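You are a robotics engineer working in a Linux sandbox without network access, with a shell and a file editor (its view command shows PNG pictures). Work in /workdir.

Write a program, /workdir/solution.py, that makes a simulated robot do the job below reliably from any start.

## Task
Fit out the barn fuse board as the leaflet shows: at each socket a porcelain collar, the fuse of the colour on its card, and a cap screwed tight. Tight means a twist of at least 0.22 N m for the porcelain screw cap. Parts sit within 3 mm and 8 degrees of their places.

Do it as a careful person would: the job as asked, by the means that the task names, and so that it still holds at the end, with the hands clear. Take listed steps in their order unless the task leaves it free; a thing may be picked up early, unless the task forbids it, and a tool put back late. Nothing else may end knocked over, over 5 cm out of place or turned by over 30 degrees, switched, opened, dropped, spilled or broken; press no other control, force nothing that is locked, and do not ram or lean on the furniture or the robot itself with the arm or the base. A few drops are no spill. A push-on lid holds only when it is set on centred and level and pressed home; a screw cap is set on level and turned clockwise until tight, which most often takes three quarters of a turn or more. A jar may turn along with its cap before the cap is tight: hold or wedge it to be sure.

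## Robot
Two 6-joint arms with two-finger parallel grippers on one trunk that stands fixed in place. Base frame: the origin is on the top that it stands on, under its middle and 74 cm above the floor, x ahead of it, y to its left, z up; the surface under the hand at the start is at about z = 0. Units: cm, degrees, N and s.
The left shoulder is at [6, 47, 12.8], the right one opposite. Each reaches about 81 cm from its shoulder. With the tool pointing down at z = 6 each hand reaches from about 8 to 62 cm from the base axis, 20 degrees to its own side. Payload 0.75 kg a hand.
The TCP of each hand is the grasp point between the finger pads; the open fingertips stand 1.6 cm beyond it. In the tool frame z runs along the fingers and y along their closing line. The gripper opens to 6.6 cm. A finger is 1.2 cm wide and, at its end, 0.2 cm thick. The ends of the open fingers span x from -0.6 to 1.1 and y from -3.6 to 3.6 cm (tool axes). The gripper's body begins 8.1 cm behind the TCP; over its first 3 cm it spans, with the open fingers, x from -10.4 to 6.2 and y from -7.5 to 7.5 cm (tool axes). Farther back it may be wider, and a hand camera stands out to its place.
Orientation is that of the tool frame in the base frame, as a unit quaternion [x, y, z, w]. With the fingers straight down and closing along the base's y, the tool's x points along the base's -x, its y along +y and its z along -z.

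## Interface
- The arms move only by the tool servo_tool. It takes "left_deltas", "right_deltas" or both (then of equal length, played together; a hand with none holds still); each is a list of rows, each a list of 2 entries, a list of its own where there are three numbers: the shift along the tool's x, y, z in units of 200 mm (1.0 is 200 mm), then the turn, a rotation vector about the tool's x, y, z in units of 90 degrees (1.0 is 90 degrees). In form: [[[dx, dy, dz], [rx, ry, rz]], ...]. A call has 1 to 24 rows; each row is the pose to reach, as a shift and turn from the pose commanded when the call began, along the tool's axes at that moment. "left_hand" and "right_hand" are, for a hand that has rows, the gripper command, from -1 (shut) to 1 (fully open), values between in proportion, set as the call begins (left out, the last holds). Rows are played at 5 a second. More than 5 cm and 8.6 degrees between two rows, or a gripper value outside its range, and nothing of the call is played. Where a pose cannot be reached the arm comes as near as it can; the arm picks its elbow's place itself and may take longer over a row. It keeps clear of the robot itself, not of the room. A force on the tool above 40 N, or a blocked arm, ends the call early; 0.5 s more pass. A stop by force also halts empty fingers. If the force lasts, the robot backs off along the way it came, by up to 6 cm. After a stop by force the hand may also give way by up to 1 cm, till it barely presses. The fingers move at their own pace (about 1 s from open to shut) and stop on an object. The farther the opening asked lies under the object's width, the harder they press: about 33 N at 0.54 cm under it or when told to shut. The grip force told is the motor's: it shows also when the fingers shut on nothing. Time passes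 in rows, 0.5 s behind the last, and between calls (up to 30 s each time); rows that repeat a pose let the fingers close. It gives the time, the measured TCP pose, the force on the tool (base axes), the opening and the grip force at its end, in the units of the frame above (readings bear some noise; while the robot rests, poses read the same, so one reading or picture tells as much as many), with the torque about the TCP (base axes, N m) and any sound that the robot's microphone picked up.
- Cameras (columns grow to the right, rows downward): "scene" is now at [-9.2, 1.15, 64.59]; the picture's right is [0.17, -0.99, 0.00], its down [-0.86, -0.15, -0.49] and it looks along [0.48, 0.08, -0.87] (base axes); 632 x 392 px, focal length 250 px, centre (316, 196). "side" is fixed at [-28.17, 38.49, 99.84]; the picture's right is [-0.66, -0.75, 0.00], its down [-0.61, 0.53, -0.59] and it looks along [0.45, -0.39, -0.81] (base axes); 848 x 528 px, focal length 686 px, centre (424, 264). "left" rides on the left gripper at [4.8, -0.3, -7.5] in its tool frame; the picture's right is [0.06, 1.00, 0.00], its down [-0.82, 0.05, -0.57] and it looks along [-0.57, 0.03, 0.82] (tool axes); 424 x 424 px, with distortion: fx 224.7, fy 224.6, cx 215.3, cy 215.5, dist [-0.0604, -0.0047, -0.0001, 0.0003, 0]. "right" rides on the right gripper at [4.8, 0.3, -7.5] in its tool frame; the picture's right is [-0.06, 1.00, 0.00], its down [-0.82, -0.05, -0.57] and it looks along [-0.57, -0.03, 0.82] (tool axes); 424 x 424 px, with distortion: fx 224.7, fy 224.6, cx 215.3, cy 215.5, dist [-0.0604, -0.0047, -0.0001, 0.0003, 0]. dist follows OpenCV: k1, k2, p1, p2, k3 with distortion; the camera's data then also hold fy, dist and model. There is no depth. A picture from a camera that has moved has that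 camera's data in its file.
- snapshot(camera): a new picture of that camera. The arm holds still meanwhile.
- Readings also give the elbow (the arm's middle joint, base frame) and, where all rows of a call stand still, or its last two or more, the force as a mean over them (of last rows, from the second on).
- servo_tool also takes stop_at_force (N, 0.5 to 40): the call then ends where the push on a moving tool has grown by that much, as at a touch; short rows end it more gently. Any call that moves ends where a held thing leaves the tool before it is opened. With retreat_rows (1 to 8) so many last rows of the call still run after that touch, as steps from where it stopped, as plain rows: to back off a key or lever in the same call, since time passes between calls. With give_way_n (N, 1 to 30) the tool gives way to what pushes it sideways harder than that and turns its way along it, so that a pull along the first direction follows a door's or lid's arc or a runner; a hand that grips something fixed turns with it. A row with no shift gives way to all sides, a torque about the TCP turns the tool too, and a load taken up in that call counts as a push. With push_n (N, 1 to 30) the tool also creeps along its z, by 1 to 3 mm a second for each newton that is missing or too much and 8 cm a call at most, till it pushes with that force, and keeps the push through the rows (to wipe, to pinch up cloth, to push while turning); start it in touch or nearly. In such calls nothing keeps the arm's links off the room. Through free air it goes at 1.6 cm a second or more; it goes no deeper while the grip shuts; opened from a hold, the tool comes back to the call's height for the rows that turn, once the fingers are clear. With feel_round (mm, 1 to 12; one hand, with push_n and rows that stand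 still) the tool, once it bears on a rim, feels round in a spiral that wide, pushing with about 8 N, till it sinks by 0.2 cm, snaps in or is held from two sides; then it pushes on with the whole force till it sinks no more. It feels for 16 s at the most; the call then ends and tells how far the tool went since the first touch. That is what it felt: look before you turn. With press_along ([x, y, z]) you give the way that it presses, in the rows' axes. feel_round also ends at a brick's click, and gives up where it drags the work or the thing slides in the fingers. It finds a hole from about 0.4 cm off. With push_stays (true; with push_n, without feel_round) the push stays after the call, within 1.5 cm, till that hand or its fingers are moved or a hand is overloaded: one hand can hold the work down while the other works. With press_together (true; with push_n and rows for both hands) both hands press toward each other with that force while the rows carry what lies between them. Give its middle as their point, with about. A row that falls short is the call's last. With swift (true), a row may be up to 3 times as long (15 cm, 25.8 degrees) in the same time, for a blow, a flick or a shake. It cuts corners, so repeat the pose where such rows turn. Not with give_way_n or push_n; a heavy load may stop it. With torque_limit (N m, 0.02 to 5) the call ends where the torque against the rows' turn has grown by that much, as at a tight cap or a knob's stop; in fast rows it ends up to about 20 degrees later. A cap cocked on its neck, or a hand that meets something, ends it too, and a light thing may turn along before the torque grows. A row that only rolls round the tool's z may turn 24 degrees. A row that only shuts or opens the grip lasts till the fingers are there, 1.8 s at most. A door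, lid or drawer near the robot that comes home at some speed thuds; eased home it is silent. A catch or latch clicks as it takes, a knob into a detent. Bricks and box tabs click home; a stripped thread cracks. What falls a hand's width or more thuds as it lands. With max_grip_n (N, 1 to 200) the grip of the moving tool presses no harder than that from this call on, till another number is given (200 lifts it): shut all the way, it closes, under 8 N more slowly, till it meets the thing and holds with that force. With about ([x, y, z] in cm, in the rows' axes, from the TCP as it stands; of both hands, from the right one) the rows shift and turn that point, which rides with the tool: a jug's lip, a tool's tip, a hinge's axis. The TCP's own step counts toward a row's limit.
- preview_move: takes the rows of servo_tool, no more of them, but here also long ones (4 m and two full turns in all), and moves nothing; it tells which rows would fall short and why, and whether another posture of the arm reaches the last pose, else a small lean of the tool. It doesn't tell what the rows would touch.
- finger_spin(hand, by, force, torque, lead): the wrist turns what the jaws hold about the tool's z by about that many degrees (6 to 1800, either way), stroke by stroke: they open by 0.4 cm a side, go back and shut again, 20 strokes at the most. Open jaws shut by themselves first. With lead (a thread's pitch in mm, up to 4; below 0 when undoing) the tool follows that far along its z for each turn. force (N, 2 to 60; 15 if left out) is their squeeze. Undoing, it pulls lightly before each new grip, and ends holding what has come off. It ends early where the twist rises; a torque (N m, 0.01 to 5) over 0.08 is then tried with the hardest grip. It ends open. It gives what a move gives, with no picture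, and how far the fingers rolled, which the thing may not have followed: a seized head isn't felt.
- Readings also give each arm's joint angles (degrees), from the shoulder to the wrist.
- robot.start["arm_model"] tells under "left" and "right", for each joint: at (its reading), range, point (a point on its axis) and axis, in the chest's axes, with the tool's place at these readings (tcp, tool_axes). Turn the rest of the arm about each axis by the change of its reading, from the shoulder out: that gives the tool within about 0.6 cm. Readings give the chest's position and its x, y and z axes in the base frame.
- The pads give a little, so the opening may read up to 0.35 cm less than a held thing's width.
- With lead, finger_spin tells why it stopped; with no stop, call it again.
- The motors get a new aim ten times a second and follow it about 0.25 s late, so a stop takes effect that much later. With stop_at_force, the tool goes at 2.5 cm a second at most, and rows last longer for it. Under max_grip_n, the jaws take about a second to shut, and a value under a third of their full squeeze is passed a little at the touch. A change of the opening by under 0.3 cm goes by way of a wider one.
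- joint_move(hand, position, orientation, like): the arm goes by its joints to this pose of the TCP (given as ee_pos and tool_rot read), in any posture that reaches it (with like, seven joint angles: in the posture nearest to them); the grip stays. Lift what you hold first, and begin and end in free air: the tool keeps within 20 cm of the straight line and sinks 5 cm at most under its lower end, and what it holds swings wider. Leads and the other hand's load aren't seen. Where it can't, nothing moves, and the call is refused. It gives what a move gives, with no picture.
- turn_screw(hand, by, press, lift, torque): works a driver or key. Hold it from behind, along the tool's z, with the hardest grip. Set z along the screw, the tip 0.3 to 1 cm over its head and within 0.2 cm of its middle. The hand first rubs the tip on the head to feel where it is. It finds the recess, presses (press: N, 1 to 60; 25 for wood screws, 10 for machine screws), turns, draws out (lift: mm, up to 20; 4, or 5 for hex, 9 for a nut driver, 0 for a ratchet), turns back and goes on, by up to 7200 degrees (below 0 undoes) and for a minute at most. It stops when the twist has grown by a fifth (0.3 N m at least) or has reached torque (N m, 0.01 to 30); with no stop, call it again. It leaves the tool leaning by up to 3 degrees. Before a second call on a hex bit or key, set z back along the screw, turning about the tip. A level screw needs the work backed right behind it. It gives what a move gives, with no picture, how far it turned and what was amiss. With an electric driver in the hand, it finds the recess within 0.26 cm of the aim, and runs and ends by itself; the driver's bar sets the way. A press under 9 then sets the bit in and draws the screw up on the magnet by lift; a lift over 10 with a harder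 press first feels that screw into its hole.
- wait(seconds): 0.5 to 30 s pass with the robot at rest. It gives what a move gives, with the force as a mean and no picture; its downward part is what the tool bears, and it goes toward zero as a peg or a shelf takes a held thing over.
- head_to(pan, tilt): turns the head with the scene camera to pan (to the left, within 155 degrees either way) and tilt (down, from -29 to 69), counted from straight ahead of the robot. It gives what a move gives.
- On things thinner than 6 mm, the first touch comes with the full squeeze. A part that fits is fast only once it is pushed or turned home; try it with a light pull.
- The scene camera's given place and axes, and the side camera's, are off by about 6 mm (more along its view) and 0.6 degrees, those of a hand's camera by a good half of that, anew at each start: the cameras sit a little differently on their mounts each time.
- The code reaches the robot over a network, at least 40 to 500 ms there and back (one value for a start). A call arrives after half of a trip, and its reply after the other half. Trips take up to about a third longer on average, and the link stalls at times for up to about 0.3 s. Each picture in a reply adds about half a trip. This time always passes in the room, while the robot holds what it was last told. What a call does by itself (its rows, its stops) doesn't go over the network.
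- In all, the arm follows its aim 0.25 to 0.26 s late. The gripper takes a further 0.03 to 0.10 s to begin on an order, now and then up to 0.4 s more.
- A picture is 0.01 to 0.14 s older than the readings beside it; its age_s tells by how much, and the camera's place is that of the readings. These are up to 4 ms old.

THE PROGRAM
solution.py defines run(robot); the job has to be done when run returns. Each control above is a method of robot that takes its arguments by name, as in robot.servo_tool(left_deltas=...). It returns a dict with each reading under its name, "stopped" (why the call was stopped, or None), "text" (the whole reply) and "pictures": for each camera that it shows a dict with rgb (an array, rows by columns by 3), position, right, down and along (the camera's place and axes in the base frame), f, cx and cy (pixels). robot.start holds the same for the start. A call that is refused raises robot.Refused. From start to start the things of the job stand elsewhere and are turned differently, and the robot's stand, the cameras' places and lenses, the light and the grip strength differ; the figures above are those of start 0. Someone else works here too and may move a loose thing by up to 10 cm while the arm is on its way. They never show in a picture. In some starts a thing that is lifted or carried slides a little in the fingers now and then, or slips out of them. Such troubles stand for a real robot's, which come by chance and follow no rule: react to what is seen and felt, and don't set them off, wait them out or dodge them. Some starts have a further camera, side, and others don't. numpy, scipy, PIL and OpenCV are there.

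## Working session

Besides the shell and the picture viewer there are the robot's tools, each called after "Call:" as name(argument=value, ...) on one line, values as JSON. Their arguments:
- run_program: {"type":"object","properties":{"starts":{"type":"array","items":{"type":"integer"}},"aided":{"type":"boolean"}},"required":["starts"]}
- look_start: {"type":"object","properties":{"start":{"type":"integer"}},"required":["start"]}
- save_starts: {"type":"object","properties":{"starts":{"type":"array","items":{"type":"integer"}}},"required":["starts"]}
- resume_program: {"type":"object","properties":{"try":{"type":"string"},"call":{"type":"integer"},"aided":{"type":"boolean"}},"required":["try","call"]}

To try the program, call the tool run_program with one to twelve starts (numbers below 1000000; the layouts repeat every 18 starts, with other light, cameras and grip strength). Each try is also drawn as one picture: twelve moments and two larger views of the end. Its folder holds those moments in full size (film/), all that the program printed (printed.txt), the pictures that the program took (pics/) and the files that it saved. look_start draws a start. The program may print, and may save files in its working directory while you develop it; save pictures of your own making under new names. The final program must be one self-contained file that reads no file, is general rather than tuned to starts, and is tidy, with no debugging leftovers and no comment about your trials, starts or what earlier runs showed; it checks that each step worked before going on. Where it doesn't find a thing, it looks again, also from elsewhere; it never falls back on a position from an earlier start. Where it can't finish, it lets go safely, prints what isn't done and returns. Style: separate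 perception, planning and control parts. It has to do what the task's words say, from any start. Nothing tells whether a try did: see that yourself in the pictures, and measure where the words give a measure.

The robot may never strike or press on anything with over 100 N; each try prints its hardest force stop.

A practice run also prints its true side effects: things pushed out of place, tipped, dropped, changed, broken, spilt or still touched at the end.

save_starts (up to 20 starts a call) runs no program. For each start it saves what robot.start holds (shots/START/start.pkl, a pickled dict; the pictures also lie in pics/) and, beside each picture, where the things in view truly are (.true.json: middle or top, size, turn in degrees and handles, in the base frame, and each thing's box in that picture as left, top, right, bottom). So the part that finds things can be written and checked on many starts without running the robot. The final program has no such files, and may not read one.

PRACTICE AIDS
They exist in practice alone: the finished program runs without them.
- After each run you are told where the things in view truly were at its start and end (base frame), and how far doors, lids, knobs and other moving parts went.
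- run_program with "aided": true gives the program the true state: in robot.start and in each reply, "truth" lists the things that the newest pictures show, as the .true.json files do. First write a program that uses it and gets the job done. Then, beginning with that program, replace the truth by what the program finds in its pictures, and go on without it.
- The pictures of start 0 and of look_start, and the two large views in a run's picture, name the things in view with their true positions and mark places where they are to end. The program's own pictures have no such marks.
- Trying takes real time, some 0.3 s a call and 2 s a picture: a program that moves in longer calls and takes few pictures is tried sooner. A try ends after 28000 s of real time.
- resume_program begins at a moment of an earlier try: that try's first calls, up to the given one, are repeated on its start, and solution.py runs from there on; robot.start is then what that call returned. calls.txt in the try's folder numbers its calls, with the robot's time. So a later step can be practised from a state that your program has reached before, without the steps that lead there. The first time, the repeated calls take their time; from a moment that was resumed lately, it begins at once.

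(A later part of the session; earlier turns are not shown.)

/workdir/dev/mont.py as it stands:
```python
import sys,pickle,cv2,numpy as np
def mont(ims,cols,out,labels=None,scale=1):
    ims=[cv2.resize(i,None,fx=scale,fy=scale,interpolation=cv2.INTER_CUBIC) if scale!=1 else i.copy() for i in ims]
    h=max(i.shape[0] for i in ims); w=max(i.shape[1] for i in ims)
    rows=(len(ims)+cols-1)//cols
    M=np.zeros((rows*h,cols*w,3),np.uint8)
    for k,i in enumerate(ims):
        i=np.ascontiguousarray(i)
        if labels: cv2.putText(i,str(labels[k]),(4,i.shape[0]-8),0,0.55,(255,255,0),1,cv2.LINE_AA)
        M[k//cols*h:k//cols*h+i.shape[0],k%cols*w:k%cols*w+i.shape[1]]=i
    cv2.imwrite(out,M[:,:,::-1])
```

```bash
cd /workdir; cat > dev/e3.py <<'EOF'
import sys; sys.path.insert(0,'/workdir/dev')
from jl import *
ims=[]
for st in (0,1,2):
    s,L=pickle.load(open(f'runs/006_start{st}/log.pkl','rb'))
    im=np.full((6*150,len(L)*7+20,3),255,np.uint8)
    q0=None
    for k,e in enumerate(L):
        if e['tag']=='go': q0=e['Q'][-1]
        c=np.degrees(e['Q'][-1]-q0);m=np.degrees(e['q']-q0)
        for j in range(6):
            sc=[50,17,20,35,35,35][j];y=j*150+(90 if j!=2 else 60)
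            cv2.circle(im,(10+k*7,int(y-c[j]*sc)),2,(255,0,0),-1);cv2.circle(im,(10+k*7,int(y-m[j]*sc)),2,(0,0,255) if e['tag'] not in('wait','dither') else (0,160,0) if e['tag']=='wait' else (0,0,0),-1)
            im[y,::3]=128
    ims.append(im)
    if st==0:
        for e in L[:43]: print(e['tag'],np.degrees(e['Q'][-1]-L[0]['Q'][-1]).round(2),np.degrees(e['Q'][-1]-e['q']).round(2),e['r']['clock'])
cv2.imwrite('v/a.png',np.hstack(ims))
EOF
python3 dev/e3.py
```

```text
go [0. 0. 0. 0. 0. 0.] [-0.01 -0.35  0.02  0.53 -0.38 -0.03] 4.1
wait [0. 0. 0. 0. 0. 0.] [-0.01 -0.41  0.12  0.53 -0.39 -0.03] 5.8
wait [0. 0. 0. 0. 0. 0.] [-0.1  -0.3   0.06  0.62 -0.32 -0.08] 9.4
wait [0. 0. 0. 0. 0. 0.] [ 0.01 -0.42  0.24  0.54 -0.41 -0.02] 16.1
stair [ 0.1   0.3  -0.25  0.15  0.15  0.15] [ 0.11 -0.16 -0.03  0.72 -0.26 -0.09] 17.0
stair [ 0.2  0.6 -0.5  0.3  0.3  0.3] [-0.07 -0.   -0.19  0.96 -0.13 -0.18] 17.9
stair [ 0.3   0.9  -0.75  0.45  0.45  0.45] [ 0.06 -0.13 -0.42  0.82 -0.03 -0.11] 18.8
stair [ 0.4  1.2 -1.   0.6  0.6  0.6] [ 0.05 -0.08 -0.43  0.97 -0.07  0.04] 19.7
stair [ 0.5   1.5  -1.25  0.75  0.75  0.75] [-0.06 -0.07 -0.6   1.13  0.06 -0.02] 20.6
stair [ 0.6  1.8 -1.5  0.9  0.9  0.9] [ 0.06 -0.01 -0.78  0.72  0.31  0.13] 21.5
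stair [ 0.7   2.1  -1.75  1.05  1.05  1.05] [ 0.1   0.14 -0.91  0.88  0.42  0.25] 22.4
stair [ 0.8  2.4 -2.   1.2  1.2  1.2] [ 0.03 -0.03 -0.72  0.86  0.13 -0.21] 23.4
stair [ 0.9   2.7  -2.25  1.35  1.35  1.35] [-0.01  0.22 -0.89  0.98  0.25 -0.07] 24.3
stair [ 1.   3.  -2.5  1.5  1.5  1.5] [ 0.14 -0.21 -0.4   0.61  0.15  0.02] 25.3
stair [ 0.9   2.7  -2.25  1.35  1.35  1.35] [-0.06 -0.62  0.07  0.68 -0.18 -0.19] 26.2
stair [ 0.8  2.4 -2.   1.2  1.2  1.2] [-0.15 -0.9   0.27  0.53 -0.28 -0.33] 27.1
stair [ 0.7   2.1  -1.75  1.05  1.05  1.05] [-0.25 -1.18  0.48  0.53 -0.39 -0.49] 28.0
stair [ 0.6  1.8 -1.5  0.9  0.9  0.9] [-0.35 -1.5   0.32  0.92 -0.37 -0.61] 28.9
stair [ 0.5   1.5  -1.25  0.75  0.75  0.75] [-0.4  -1.73  0.47  0.78 -0.48 -0.74] 29.8
stair [ 0.4  1.2 -1.   0.6  0.6  0.6] [-0.17 -1.56  0.04  0.56 -0.03 -0.09] 30.7
stair [ 0.3   0.9  -0.75  0.45  0.45  0.45] [-0.27 -1.74  0.25  0.64 -0.15 -0.31] 31.6
stair [ 0.2  0.6 -0.5  0.3  0.3  0.3] [-0.37 -1.61  0.38  0.71 -0.27 -0.47] 32.5
stair [ 0.1   0.3  -0.25  0.15  0.15  0.15] [-0.26 -1.71  0.44  0.63 -0.5  -0.58] 33.4
stair [0. 0. 0. 0. 0. 0.] [-0.12 -1.95  0.68  0.49 -0.69 -0.46] 34.2
stair [-0.1  -0.3   0.25 -0.15 -0.15 -0.15] [-0.1  -1.84  0.58  0.44 -0.45  0.03] 35.1
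stair [-0.2 -0.6  0.5 -0.3 -0.3 -0.3] [-0.23 -1.87  0.67  0.59 -0.53 -0.09] 36.0
stair [-0.3  -0.9   0.75 -0.45 -0.45 -0.45] [-0.32 -1.78  0.59  0.61 -0.66 -0.25] 36.9
stair [-0.4 -1.2  1.  -0.6 -0.6 -0.6] [-0.15 -1.62  0.28  0.44 -0.24 -0.17] 37.8
wait [-0.4 -1.2  1.  -0.6 -0.6 -0.6] [-0.16 -1.5   0.2   0.61 -0.24 -0.24] 40.5
wait [-0.4 -1.2  1.  -0.6 -0.6 -0.6] [-0.17 -1.5   0.29  0.64 -0.28 -0.24] 45.2
step [ 0.8  2.4 -2.   1.2  1.2  1.2] [-0.24 -0.06 -0.73  1.01  0.21  0.08] 46.1
wait [ 0.8  2.4 -2.   1.2  1.2  1.2] [-0.24 -0.1  -0.7   0.96  0.2  -0.18] 47.8
step [0. 0. 0. 0. 0. 0.] [-0.18 -1.69  0.24  0.42 -0.4  -0.22] 48.7
wait [0. 0. 0. 0. 0. 0.] [-0.17 -1.64  0.19  0.55 -0.4  -0.22] 50.4
step [ 0.8  2.4 -2.   1.2  1.2  1.2] [-0.15  0.09 -0.84  0.93  0.18 -0.24] 51.2
wait [ 0.8  2.4 -2.   1.2  1.2  1.2] [-0.16  0.04 -0.74  0.88  0.1  -0.25] 52.9
step [0. 0. 0. 0. 0. 0.] [-0.26 -1.63  0.21  0.58 -0.12 -0.53] 53.8
wait [0. 0. 0. 0. 0. 0.] [-0.21 -1.59  0.17  0.58 -0.09 -0.5 ] 55.5
step [ 0.7   2.1  -1.75  1.05  1.05  1.05] [ 0.05 -0.2  -0.43  0.87  0.06 -0.1 ] 56.4
dither [0. 0. 0. 0. 0. 0.] [-0.18 -1.04  0.05  0.67 -0.09 -0.12] 59.5
step [-0.7  -2.1   1.75 -1.05 -1.05 -1.05] [-0.28 -1.83  0.64  0.58 -0.55 -0.31] 60.4
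dither [0. 0. 0. 0. 0. 0.] [ 0.02 -1.08  0.21  0.7  -0.23  0.03] 63.5
go [ -8.33 -33.67  41.59  -0.    -7.92  -8.33] [-0.39 -0.82  0.18  0.75 -0.09 -0.66] 65.8
```

View /workdir/v/a.png

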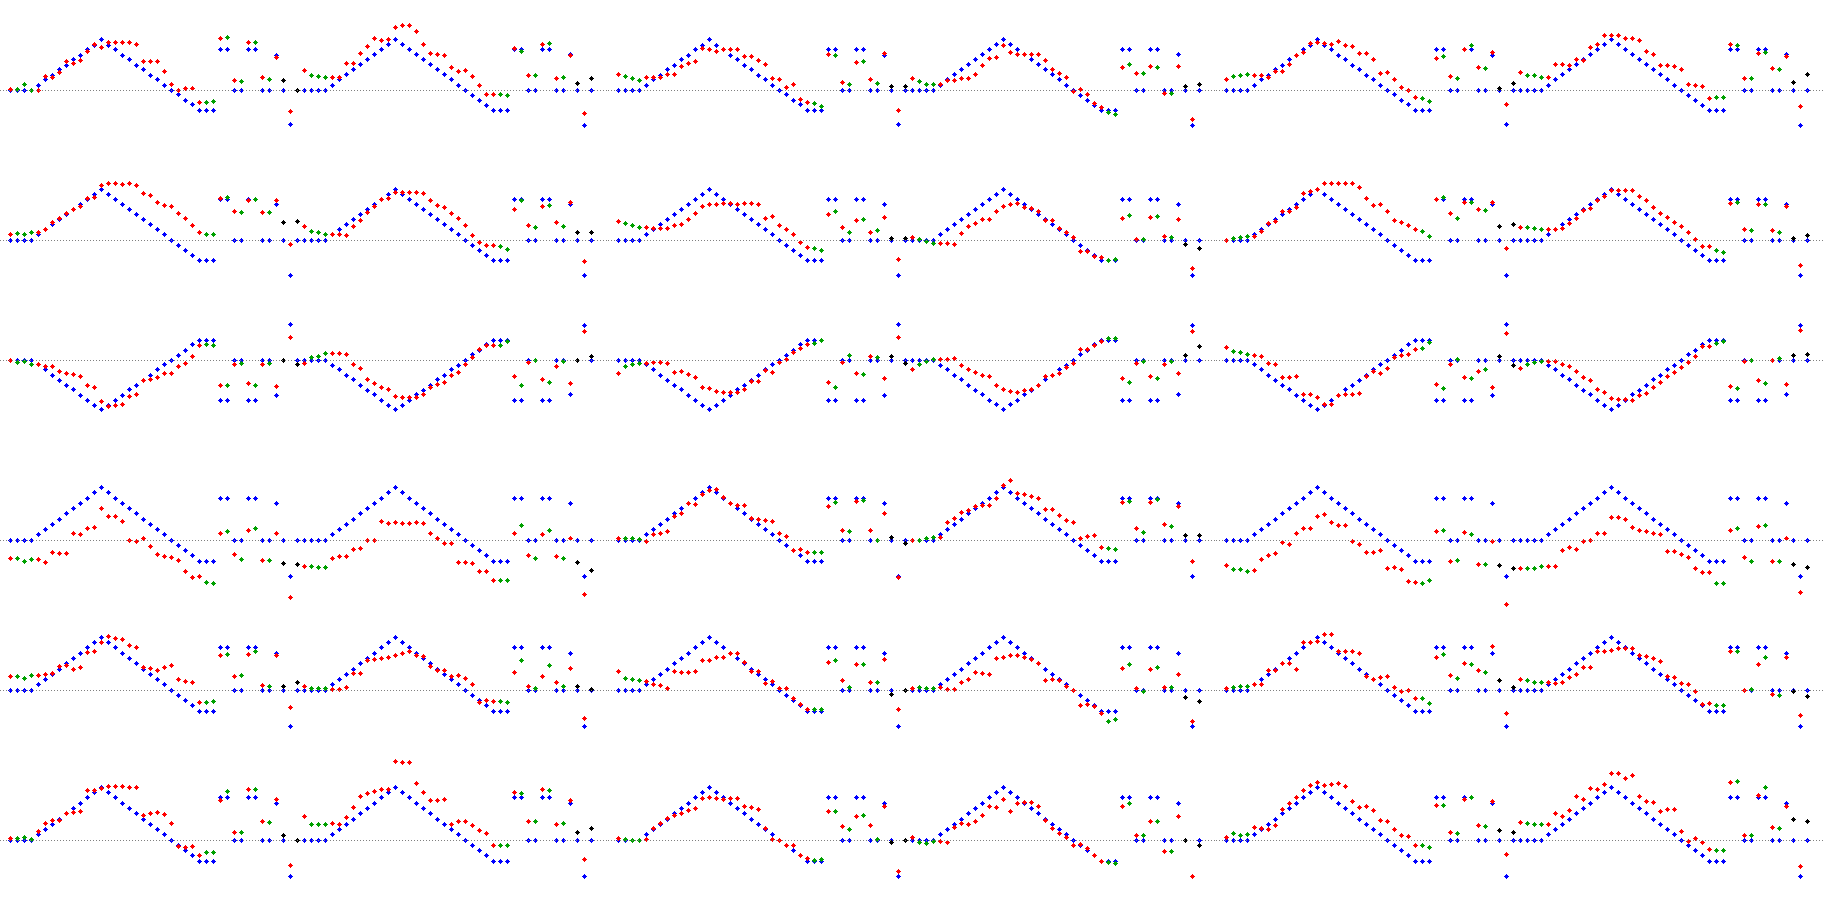

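```bash
cd /workdir; ls; ls dev runs v | head -100; cat dev/fk.py dev/jl.py dev/vis.py
```

```text
dev
pics
runs
shots
solution.py
start0
v
dev:
D.pkl
D2.pkl
__pycache__
board_ba.py
board_cal.py
e0.py
e1.py
e2.py
e3.py
fk.py
jl.py
mont.py
vis.py
xl.py

runs:
002_start1
003_start1
004_start0
004_start11
004_start2
004_start8
005_start0
005_start1
005_start10
005_start11
005_start2
005_start3
005_start4
005_start5
005_start6
005_start7
005_start8
005_start9
006_start0
006_start1
006_start2

v:
a.png
b.png
m0.png
m1.png
m2.png
import sys; sys.path.insert(0,'/workdir/dev')
from vis import *
def rx(a): c,s=np.cos(a),np.sin(a); return np.array([[1,0,0],[0,c,-s],[0,s,c]])
def ry(a): c,s=np.cos(a),np.sin(a); return np.array([[c,0,s],[0,1,0],[-s,0,c]])
def rz(a): c,s=np.cos(a),np.sin(a); return np.array([[c,-s,0],[s,c,0],[0,0,1]])
if __name__=='__main__':
    for i in (0,1,5):
      s=pickle.load(open(f'shots/{i}/start.pkl','rb'))
      for side in ('left','right'):
        m=s['arm_model'][side];q=np.radians(m['at']);P=np.array(m['point']);A=np.array(m['axis']);tcp=np.array(m['tcp']);T=np.array(m['tool_axes']).T
        for j in range(7):
            if j==2: continue
            R=rv(-q[j]*A[j]/np.linalg.norm(A[j]));o=P[j].copy()
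            P[j+1:]=(P[j+1:]-o)@R.T+o;A[j+1:]=A[j+1:]@R.T;tcp=R@(tcp-o)+o;T=R@T
        print(side,P.round(2).tolist(),A.round(3).tolist(),tcp,T.round(3).tolist())
    s,L=pickle.load(open('runs/004_start8/log.pkl','rb'))
    print(L[3]['pic']['truth'][:2],L[3]['r']['truth'][:1])
SG={'left':np.array([-1,1,1,-1,1,-1.]),'right':np.ones(6)}
SH={'left':np.array([6,47,12.8]),'right':np.array([6,-47,12.8])}
def joints(r,side): return np.radians(np.delete(r[side+'_joint angles'],2))*SG[side]
def fk(side,q,full=False):
    R0=rz(q[0]);R1=R0@ry(q[1]);R2=R0@ry(q[1]+q[2]);e=SH[side]+R1@[5.955,0,30];w=e+R2@[0,0,30.]
    R3=R2@rz(q[3]);R4=R3@ry(q[4]);R=R4@rz(q[5]);p=w+R@[0,0,19.98]
    if full: return p,R,np.array([SH[side],SH[side],e,w,w,w]),np.array([[0,0,1],R0[:,1],R0[:,1],R2[:,2],R3[:,1],R4[:,2]])
    return p,R
def jac(side,q):
    p,R,O,A=fk(side,q,True); return np.vstack([np.cross(A,p-O).T,A.T])
def logr(R): return cv2.Rodrigues(R)[0].ravel()
def ik(side,p,R,q):
    q=q.copy()
    for _ in range(20):
        a,b=fk(side,q);e=np.r_[p-a,logr(R@b.T)];q+=np.linalg.solve(jac(side,q),e)
        if abs(e).max()<1e-7:break
    return q
def grav(side,q):
    p,R,O,A=fk(side,q,True)
    M=[(0.8,O[1]*0.35+O[2]*0.65,2),(0.7,O[2]*0.4+O[3]*0.6,4),(0.9,O[3]+R[:,2]*9,6)]
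    return np.array([sum(A[j]@np.cross(c-O[j],[0,0,-m*9.81])/100 for m,c,n in M if j<n) for j in range(6)])
import sys; sys.path.insert(0,'/workdir/dev')
from fk import *
import time
def down(yaw=0,pitch=0): return rz(np.radians(yaw))@ry(np.radians(180-pitch))
def readq(r,side):
    q0=joints(r,side);q=q0.copy();p=np.array(r[side+'_ee_pos']);R=Rot.from_quat(r[side+'_tool_rot']).as_matrix();el=np.array(r[side+'_elbow'])
    for _ in range(2):
        a,b,O,A=fk(side,q,True);J=jac(side,q);Je=np.zeros((3,6));Je[:,:2]=np.cross(A[:2],O[2]-O[:2]).T
        M=np.vstack([J[:3]/0.01,J[3:]/6e-4,Je/0.015,np.eye(6)/6e-4]);e=np.r_[(p-a)/0.01,logr(R@b.T)/6e-4,(el-O[2])/0.015,(q0-q)/6e-4]
        q+=np.linalg.lstsq(M,e,rcond=None)[0]
    return q
LOG=[]
class JArm:
    def __init__(s,robot,side):
        s.r=robot;s.side=side;s.last=robot.start;s.q=readq(s.last,side);s.qc=s.q.copy()
    def rows(s,Q):
        p0,R0=fk(s.side,s.qc);out=[]
        for q in Q:
            p,R=fk(s.side,q);out.append([list(R0.T@(p-p0)/20),list(logr(R0.T@R)/(np.pi/2))])
        return out
    def play(s,Q,tag='',**kw):
        s.last=s.r.servo_tool(**{s.side+'_deltas':s.rows(Q)},**kw);s.qc=Q[-1].copy();s.q=readq(s.last,s.side)
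        LOG.append(dict(tag=tag,side=s.side,Q=np.array(Q),q=s.q,r={k:v for k,v in s.last.items() if k!='truth'}))
    def go(s,p,R,tag='',**kw):
        p0,R0=fk(s.side,s.qc);w=logr(R@R0.T);p=np.array(p,float);n=int(max(1,np.ceil(np.linalg.norm(p-p0)/2.5),np.ceil(np.degrees(np.linalg.norm(w))/7)))
        Q=[];q=s.qc
        for k in range(1,n+1): q=ik(s.side,p0+(p-p0)*k/n,rv(w*k/n)@R0,q);Q.append(q)
        for k in range(0,n,24): s.play(Q[k:k+24],tag,**kw)
    def wait(s,t):
        s.last=s.r.wait(seconds=t);s.q=readq(s.last,s.side);LOG.append(dict(tag='wait',side=s.side,Q=np.array([s.qc]),q=s.q,r={k:v for k,v in s.last.items() if k!='truth'}))
    def snap(s,cam=None): LOG[-1].setdefault('pics',{}).update(s.r.snapshot(camera=cam or s.side)['pictures'])
def dump(robot): pickle.dump((dict(robot.start),LOG),open('log.pkl','wb'))
import numpy as np, cv2, pickle, json
from scipy.spatial.transform import Rotation as Rot
from scipy.optimize import least_squares
np.set_printoptions(precision=3,suppress=True,linewidth=200)
def rv(w): return cv2.Rodrigues(np.asarray(w,float))[0]
class View:
    def __init__(s,p):
        s.rgb=p['rgb']; s.im=p['rgb'].astype(np.float32)
        s.f=np.array([p['f'],p.get('fy',p['f'])]); s.c=np.array([p['cx'],p['cy']])-0.5
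        s.k=np.array(p.get('dist',[0,0,0,0,0]),float)
        R=np.stack([p['right'],p['down'],p['along']],1); u,_,v=np.linalg.svd(R)
        s.R=u@v; s.t=np.array(p['position'],float); s.h,s.w=s.im.shape[:2]
    def px(s,q):
        z=np.maximum(q[...,2:],1e-3); x=q[...,:2]/z
        r2=np.minimum((x**2).sum(-1,keepdims=True),3.0)
        k=s.k; a,b=x[...,:1],x[...,1:]
        d=x*(1+k[0]*r2+k[1]*r2**2)+np.concatenate([2*k[2]*a*b+k[3]*(r2+2*a*a),k[2]*(r2+2*b*b)+2*k[3]*a*b],-1)
        return d*s.f+s.c
    def ray(s,u):
        d=(np.asarray(u,float)-s.c)/s.f; x=d.copy()
        for _ in range(8):
            r2=(x**2).sum(-1,keepdims=True); x=d/(1+s.k[0]*r2+s.k[1]*r2**2)
        q=np.concatenate([x,np.ones_like(x[...,:1])],-1); return q/np.linalg.norm(q,axis=-1,keepdims=True)
    def sample(s,u):
        sh=u.shape[:-1]; u=u.reshape(-1,sh[-1],2).astype(np.float32)
        return cv2.remap(s.im,u[...,0],u[...,1],cv2.INTER_LINEAR,borderMode=cv2.BORDER_REPLICATE).reshape(*sh,3)
def measure(v,u,n,col,L):
    """edge offset along n; col = expected colour step along +n"""
    d=np.arange(-L-1,L+1.01,0.5); t=np.stack([-n[:,1],n[:,0]],1)
    P=u[:,None]+d[None,:,None]*n[:,None]
    I=(v.sample(P)+v.sample(P+t[:,None])+v.sample(P-t[:,None]))/3
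    g=((I[:,2:]-I[:,:-2])*col[:,None]).sum(-1); dd=d[1:-1]
    pk=np.zeros_like(g); pk[:,1:-1]=np.where((g[:,1:-1]>=g[:,2:])&(g[:,1:-1]>g[:,:-2]),g[:,1:-1],0)
    k=np.clip((pk*np.exp(-0.5*(dd/L)**2)).argmax(1),2,len(dd)-3); i=np.arange(len(u))
    a,b,c=g[i,k-1],g[i,k],g[i,k+1]
    off=dd[k]+0.5*np.clip(0.5*(a-c)/np.minimum(a-2*b+c,-1e-6),-1,1)
    return off,pk[i,k]
```

```bash
cd /workdir; cat dev/board_cal.py dev/e2.py; cat shots/0/pics/000_scene.true.json | head -c 5000
```

```text
import sys; sys.path.insert(0,'/workdir/dev')
from vis import *
from mont import mont
COL=[(40,150,60),(30,70,190),(200,30,30),(220,180,30)]
P0=dict(pitch=7.2,zb=1.5,zt=4.2,zn=5.2,bx0=-2.8,bx1=2.8,by=2.7,rn=1.5,ri=1.35,cw=3.1,ch=1.6,p0=2.85,p1=0.85,ph=1.35,
        cx0=-5.2,cx1=-5.2,cx2=-5.2,cx3=-5.2,cy0=10.8,cy1=3.4,cy2=-3.6,cy3=-10.8,ca0=0,ca1=0,ca2=0,ca3=0,ins=0.1)
W=np.ones(3)/3**.5
def unit(v): v=np.array(v,float); return v/np.linalg.norm(v)
def model(p,eye,sel=None):
    """points, tangents (with the outside on the right seen from above), colour steps outward"""
    P=[];T=[];C=[];K=[];V=[]
    def seg(a,b,col,kind,n=8,vis=True):
        a=np.array(a,float);b=np.array(b,float);s=np.linspace(0.14,0.86,n)[:,None]
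        P.append(a+(b-a)*s);T.append(np.tile(unit(b-a),(n,1)));C.append(np.tile(col,(n,1)));K.extend([kind]*n);V.extend([vis]*n)
    for i in range(4):
        c=np.array([p[f'cx{i}'],p[f'cy{i}'],p['zb']]);Rz=rv([0,0,np.radians(p[f'ca{i}'])])
        for kind,(x0,x1,y0,y1),col in (('card',(-p['ch'],p['ch'],-p['cw'],p['cw']),-W),('patch',(-p['ph'],p['ph'],p['p1'],p['p0']),unit(np.array([225,220,205])-COL[i]))):
            q=[c+Rz@np.array(x) for x in ((x0,y0,0),(x1,y0,0),(x1,y1,0),(x0,y1,0))]
            for k in range(4): seg(q[k],q[(k+1)%4],col,f'{kind}{k}',10 if kind=='card' and k%2 else 5)
        y=(1.5-i)*p['pitch']
        q=[np.array(x) for x in ((p['bx0'],y-p['by'],0),(p['bx1'],y-p['by'],0),(p['bx1'],y+p['by'],0),(p['bx0'],y+p['by'],0))]
        for k in range(4):
            a,b=q[k],q[(k+1)%4]; out=unit([b[1]-a[1],a[0]-b[0],0])
            side=(eye-a)@out
            seg(a+[0,0,p['zt']],b+[0,0,p['zt']],-W,f'top{k}',8,side<-0.5)
        a=np.linspace(0,2*np.pi,24,endpoint=False);e=np.stack([np.cos(a),np.sin(a),0*a],1);t=np.stack([-np.sin(a),np.cos(a),0*a],1)
        d=eye-[0,y,p['zt']]; f=e@d
        for z,vis,kind in ((p['zn'],f<p['rn']-0.3,'neck'),(p['zt'],f>p['rn']+1.5,'foot')):
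            P.append(e*p['rn']+[0,y,z]);T.append(t);C.append(np.tile(unit([0.15,0.45,0.9]),(24,1)));K.extend([kind]*24);V.extend(vis)
        P.append(e*p['ri']+[0,y,p['zn']]);T.append(t);C.append(np.tile(unit([0.8,0.55,0.15]),(24,1)));K.extend(['bore']*24);V.extend(f>p['rn']+2)
    return np.vstack(P),np.vstack(T),np.vstack(C),np.array(K),np.array(V)
def hidden(p,P,eye):
    h=np.zeros(len(P),bool)
    for i in range(4):
        y=(1.5-i)*p['pitch']
        for lo,hi in (((p['bx0']-.1,y-p['by']-.1,0),(p['bx1']+.1,y+p['by']+.1,p['zt']-0.05)),):
            d=eye-P
            with np.errstate(divide='ignore',invalid='ignore'):
                a=(np.array(lo)-P)/d;b=(np.array(hi)-P)/d
            t0=np.minimum(a,b).max(1);t1=np.maximum(a,b).min(1)
            h|=(t1>t0)&(t1>0.02)
    return h
def fmask(v):
    m=np.zeros((v.h,v.w),np.uint8)
    for poly in ([(152,160),(152,215),(75,424),(0,424),(0,205)],[(280,160),(280,215),(350,424),(424,424),(424,205)]): cv2.fillPoly(m,[np.array(poly)],1)
    return m>0
def observe(v,p,R,t,L):
    P,T,C,K,V=model(p,t); V=V&~hidden(p,P,t)
    q=(P-t)@R;u=v.px(q);d=v.px((P+0.01*T-t)@R)-u;d/=np.linalg.norm(d,axis=1,keepdims=True)+1e-12
    n=np.stack([-d[:,1],d[:,0]],1)
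    V&=(q[:,2]>2)&(u>5).all(1)&(u[:,0]<v.w-6)&(u[:,1]<v.h-6)&(np.abs(q[:,:2]/q[:,2:]).max(1)<1.3)
    ui=np.clip(u,0,v.w-1).astype(int); V&=~fmask(v)[ui[:,1],ui[:,0]]
    idx=np.nonzero(V)[0]
    off,st=measure(v,u[idx],n[idx],C[idx],L)
    ok=st>12
    return idx[ok],(u[idx]+off[:,None]*n[idx])[ok],n[idx][ok],K
def fit(v,p,R,t,Ls=(12,8,5,3,2,2)):
    for L in Ls:
        idx,m,n,K=observe(v,p,R,t,L); P=model(p,t)[0][idx]
        f=lambda x:((v.px((P-t-x[3:])@(rv(x[:3])@R))-m)*n).sum(1)
        r=least_squares(f,np.zeros(6),loss='cauchy',f_scale=L/4,max_nfev=15)
        R=rv(r.x[:3])@R;t=t+r.x[3:]
    return R,t,r.fun
def init(v,p,R,t):
    im=cv2.GaussianBlur(v.im,(0,0),1); best=None
    hsv=cv2.cvtColor(im/255,cv2.COLOR_RGB2HSV)
    ms=[(abs((hsv[...,0]-h+180)%360-180)<w)&(hsv[...,1]>0.5)&(hsv[...,2]>0.25) for h,w in ((135,22),(222,22),(0,14),(48,10))]
    pts=[np.array([(p[f'cx{i}']+a,p[f'cy{i}']+b,p['zb']) for a in (-1,0,1) for b in (1.1,1.85,2.6)]) for i in range(4)]
    for dx in np.arange(-3,3.1,0.3):
        for dy in np.arange(-3,3.1,0.3):
          for a in (-4,0,4):
            s=0;R2=rv([0,0,np.radians(a)])@R
            for i in range(4):
                u=v.px((pts[i]-t-[dx,dy,0])@R2).round().astype(int);ok=(u>=0).all(1)&(u<v.w).all(1)
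                s+=ms[i][u[ok,1],u[ok,0]].sum()
            if best is None or s>best[0]: best=(s,R2,t+[dx,dy,0])
    return best[1],best[2]
def draw(v,p,R,t,S=2):
    im=cv2.resize(v.rgb,None,fx=S,fy=S,interpolation=cv2.INTER_CUBIC)
    P,T,C,K,V=model(p,t);V&=~hidden(p,P,t);q=(P-t)@R
    for u in v.px(q[V&(q[:,2]>2)]): cv2.circle(im,tuple(((u+.5)*S*8-4).astype(int)),8,(255,0,255),-1,cv2.LINE_AA,3)
    return im
if __name__=='__main__':
    D=[];p=dict(P0)
    for st in (8,0,2,11):
        s,L=pickle.load(open(f'runs/004_start{st}/log.pkl','rb'))
        b=[t for t in s['truth'] if t['name']=='fuse block'][0]['centre']
        o=np.array([b[0]+13,b[1]-13,0])
        for k in list(range(1,12))+list(range(16,23)):
            v=View(L[k]['pic']['pictures'][L[k]['side']]);R,t=init(v,p,v.R,v.t-o);R,t,r=fit(v,p,R,t)
            D.append(dict(st=st,k=k,v=v,R=R,t=t,o=o,e=L[k]));print(st,k,len(r),np.median(abs(r)).round(2),t+o-v.t,Rot.from_matrix(R@v.R.T).as_rotvec(degrees=True))
    pickle.dump(D,open('dev/D.pkl','wb'))
    mont([draw(d['v'],p,d['R'],d['t']) for d in (D[0],D[3],D[5],D[14])],2,'v/a.png')
import sys; sys.path.insert(0,'/workdir/dev')
from fk import *
p,D=pickle.load(open('dev/D2.pkl','rb'))
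for d in D[:18:3]:
    side=d['e']['side'];r=d['e']['r'];q=joints(r,side);a,R=fk(side,q);v=d['v'];tcp=np.array(r[side+'_ee_pos']);Rm=Rot.from_quat(r[side+'_tool_rot']).as_matrix()
    print(a-tcp,np.degrees(logr(R@Rm.T)),Rm.T@(v.t-tcp),(Rm.T@v.R).round(3).tolist())
M={}
for side in ('left','right'):
    A=[(Rot.from_quat(d['e']['r'][side+'_tool_rot']).as_matrix(),np.array(d['e']['r'][side+'_ee_pos']),d['v']) for d in D if d['e']['side']==side]
    M[side]=(Rot.from_matrix([R.T@v.R for R,t,v in A]).mean().as_matrix(),np.mean([R.T@(v.t-t) for R,t,v in A],0))
    print(side,M[side][0].round(4).tolist(),M[side][1])
G=sorted({(d['st'],d['e']['side']) for d in D})
for d in D:
    side=d['e']['side'];v=d['v'];R=v.R@M[side][0].T;t=v.t-R@M[side][1]
    d['q']=ik(side,t,R,joints(d['e']['r'],side));d['g']=grav(side,d['q']);d['G']=G.index((d['st'],side))
    d['qc']=ik(side,d['e']['cp'],d['e']['cR'],d['q'])
def res(x,show=False):
    s,o,k=x[0],x[1:4],x[4:10];X=x[10:].reshape(len(G),-1);out=[]
    for d in D:
        side=d['e']['side'];y=X[d['G']]
        a,R=fk(side,d['q']+np.radians(y[:6]+k*d['g']))
        R0=rv(np.radians(y[12:15]));a=SH[side]+R0@(a-SH[side])+y[15:18];R=R0@R
        t=a+R@(M[side][1]+y[9:12]);Rc=R@rv(np.radians(y[6:9]))@M[side][0]
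        tm=(d['t']-[0,0,p['zb']])*s+o+d['o']
        c=np.array([0,0,12.])
        e=np.r_[(t+Rc@c)-(tm+d['R']@c),np.degrees(logr(Rc@d['R'].T))]
        out+=list(e/[.05,.05,.05,.2,.2,.2])
        if show: print(d['st'],d['k'],e,np.degrees(d['qc']-d['q']).round(1))
    out+=list((X/([3]*6+[0.4]*3+[0.3]*3+[0.01]*3+[0.01]*3)).ravel())+list(k/3)
    return np.array(out)
r=least_squares(res,np.r_[1.16,0,0,1.5,np.zeros(6+18*len(G))],loss='soft_l1')
np.set_printoptions(precision=2)
res(r.x,True);print(r.x[0]*p['pitch'],r.x[:10]);print(r.x[10:].reshape(len(G),-1)[:,:12])
{"time_s": 0.0, "things": [{"name": "porcelain collar", "centre": [22.1, 27.5, 0.6], "size": [4.7, 4.7, 1.1], "yaw": 155.0, "tilt": 0, "foot_top_z": [0.0, 1.1], "box": [233, 190, 251, 206]}, {"name": "green fuse cartridge", "centre": [29.3, 35.2, 2.5], "size": [2.2, 2.2, 5.0], "yaw": -118.0, "tilt": 0, "foot_top_z": [0.0, 5.0], "box": [217, 163, 228, 176]}, {"name": "porcelain collar", "centre": [29.4, 48.4, 0.6], "size": [4.7, 4.7, 1.1], "yaw": -122.0, "tilt": 0, "foot_top_z": [0.0, 1.1], "box": [176, 161, 193, 176]}, {"name": "blue fuse cartridge", "centre": [6.2, 15.4, 2.5], "size": [2.2, 2.2, 5.0], "yaw": 2.0, "tilt": 0, "foot_top_z": [0.0, 5.0], "box": [262, 249, 273, 262]}, {"name": "porcelain collar", "centre": [34.4, 25.3, 0.6], "size": [4.7, 4.7, 1.1], "yaw": -100.0, "tilt": 0, "foot_top_z": [0.0, 1.1], "box": [253, 158, 269, 173]}, {"name": "red fuse cartridge", "centre": [29.2, -13.0, 2.5], "size": [2.2, 2.2, 5.0], "yaw": 155.0, "tilt": 0, "foot_top_z": [0.0, 5.0], "box": [380, 187, 390, 199]}, {"name": "porcelain collar", "centre": [47.6, 31.0, 0.6], "size": [4.7, 4.7, 1.1], "yaw": 138.0, "tilt": 0, "foot_top_z": [0.0, 1.1], "box": [248, 126, 262, 139]}, {"name": "yellow fuse cartridge", "centre": [12.7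, -1.3, 2.5], "size": [2.2, 2.2, 5.0], "yaw": -42.0, "tilt": 0, "foot_top_z": [0.0, 5.0], "box": [332, 235, 342, 248]}, {"name": "porcelain screw cap", "centre": [16.3, -18.1, 1.7], "size": [3.5, 3.5, 3.5], "yaw": -143.0, "tilt": 0, "foot_top_z": [0.0, 3.5], "box": [395, 231, 411, 247]}, {"name": "porcelain screw cap", "centre": [8.7, -26.5, 1.7], "size": [3.5, 3.5, 3.5], "yaw": -92.0, "tilt": 0, "foot_top_z": [0.0, 3.5], "box": [429, 266, 448, 283]}, {"name": "porcelain screw cap", "centre": [24.0, -20.0, 1.7], "size": [3.5, 3.5, 3.5], "yaw": 73.0, "tilt": 0, "foot_top_z": [0.0, 3.5], "box": [402, 206, 418, 222]}, {"name": "porcelain screw cap", "centre": [16.6, -34.0, 1.7], "size": [3.5, 3.5, 3.5], "yaw": 83.0, "tilt": 0, "foot_top_z": [0.0, 3.5], "box": [456, 240, 476, 256]}, {"name": "fuse block", "centre": [11.5, 18.0, 1.1], "size": [22.4, 4.8, 2.2], "yaw": -90.0, "tilt": 0, "foot_top_z": [0.0, 2.2], "box": [220, 221, 307, 253]}]}
```

View /workdir/start0/pics/000_side.png

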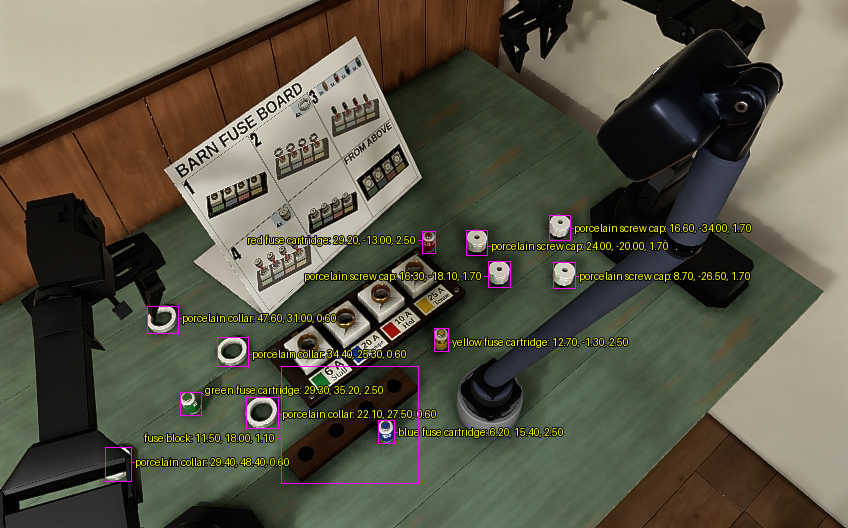

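```bash
cd /workdir; cat dev/mont.py; cat > /tmp/a.py <<'E'
import sys; sys.path.insert(0,'/workdir/dev')
from vis import *
from mont import mont
s,L=pickle.load(open('runs/004_start8/log.pkl','rb'))
ims=[]
for k in (5,8,14,15,25,26,28,29,33):
    im=L[k]['pic']['pictures'][L[k]['side']]['rgb'];ims.append(cv2.resize(im,None,fx=1.4,fy=1.4,interpolation=cv2.INTER_CUBIC)); print(k,L[k]['tag'],L[k]['cp'])
mont(ims,3,'v/a.png')
E
python /tmp/a.py
```

```text
import sys,pickle,cv2,numpy as np
def mont(ims,cols,out,labels=None,scale=1):
    ims=[cv2.resize(i,None,fx=scale,fy=scale,interpolation=cv2.INTER_CUBIC) if scale!=1 else i.copy() for i in ims]
    h=max(i.shape[0] for i in ims); w=max(i.shape[1] for i in ims)
    rows=(len(ims)+cols-1)//cols
    M=np.zeros((rows*h,cols*w,3),np.uint8)
    for k,i in enumerate(ims):
        i=np.ascontiguousarray(i)
        if labels: cv2.putText(i,str(labels[k]),(4,i.shape[0]-8),0,0.55,(255,255,0),1,cv2.LINE_AA)
        M[k//cols*h:k//cols*h+i.shape[0],k%cols*w:k%cols*w+i.shape[1]]=i
    cv2.imwrite(out,M[:,:,::-1])
5 board [28.5 -9.  12. ]
8 board [25.5 -9.  12. ]
14 cap [ 38.6 -22.6   6. ]
15 cap [ 38.6 -22.6  15. ]
25 col [27.7 26.7  5. ]
26 col [27.7 26.7 14. ]
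28 fuse [13.  28.5  8.5]
29 fuse [13.  28.5  8. ]
33 grip [13.  28.5 14. ]
```

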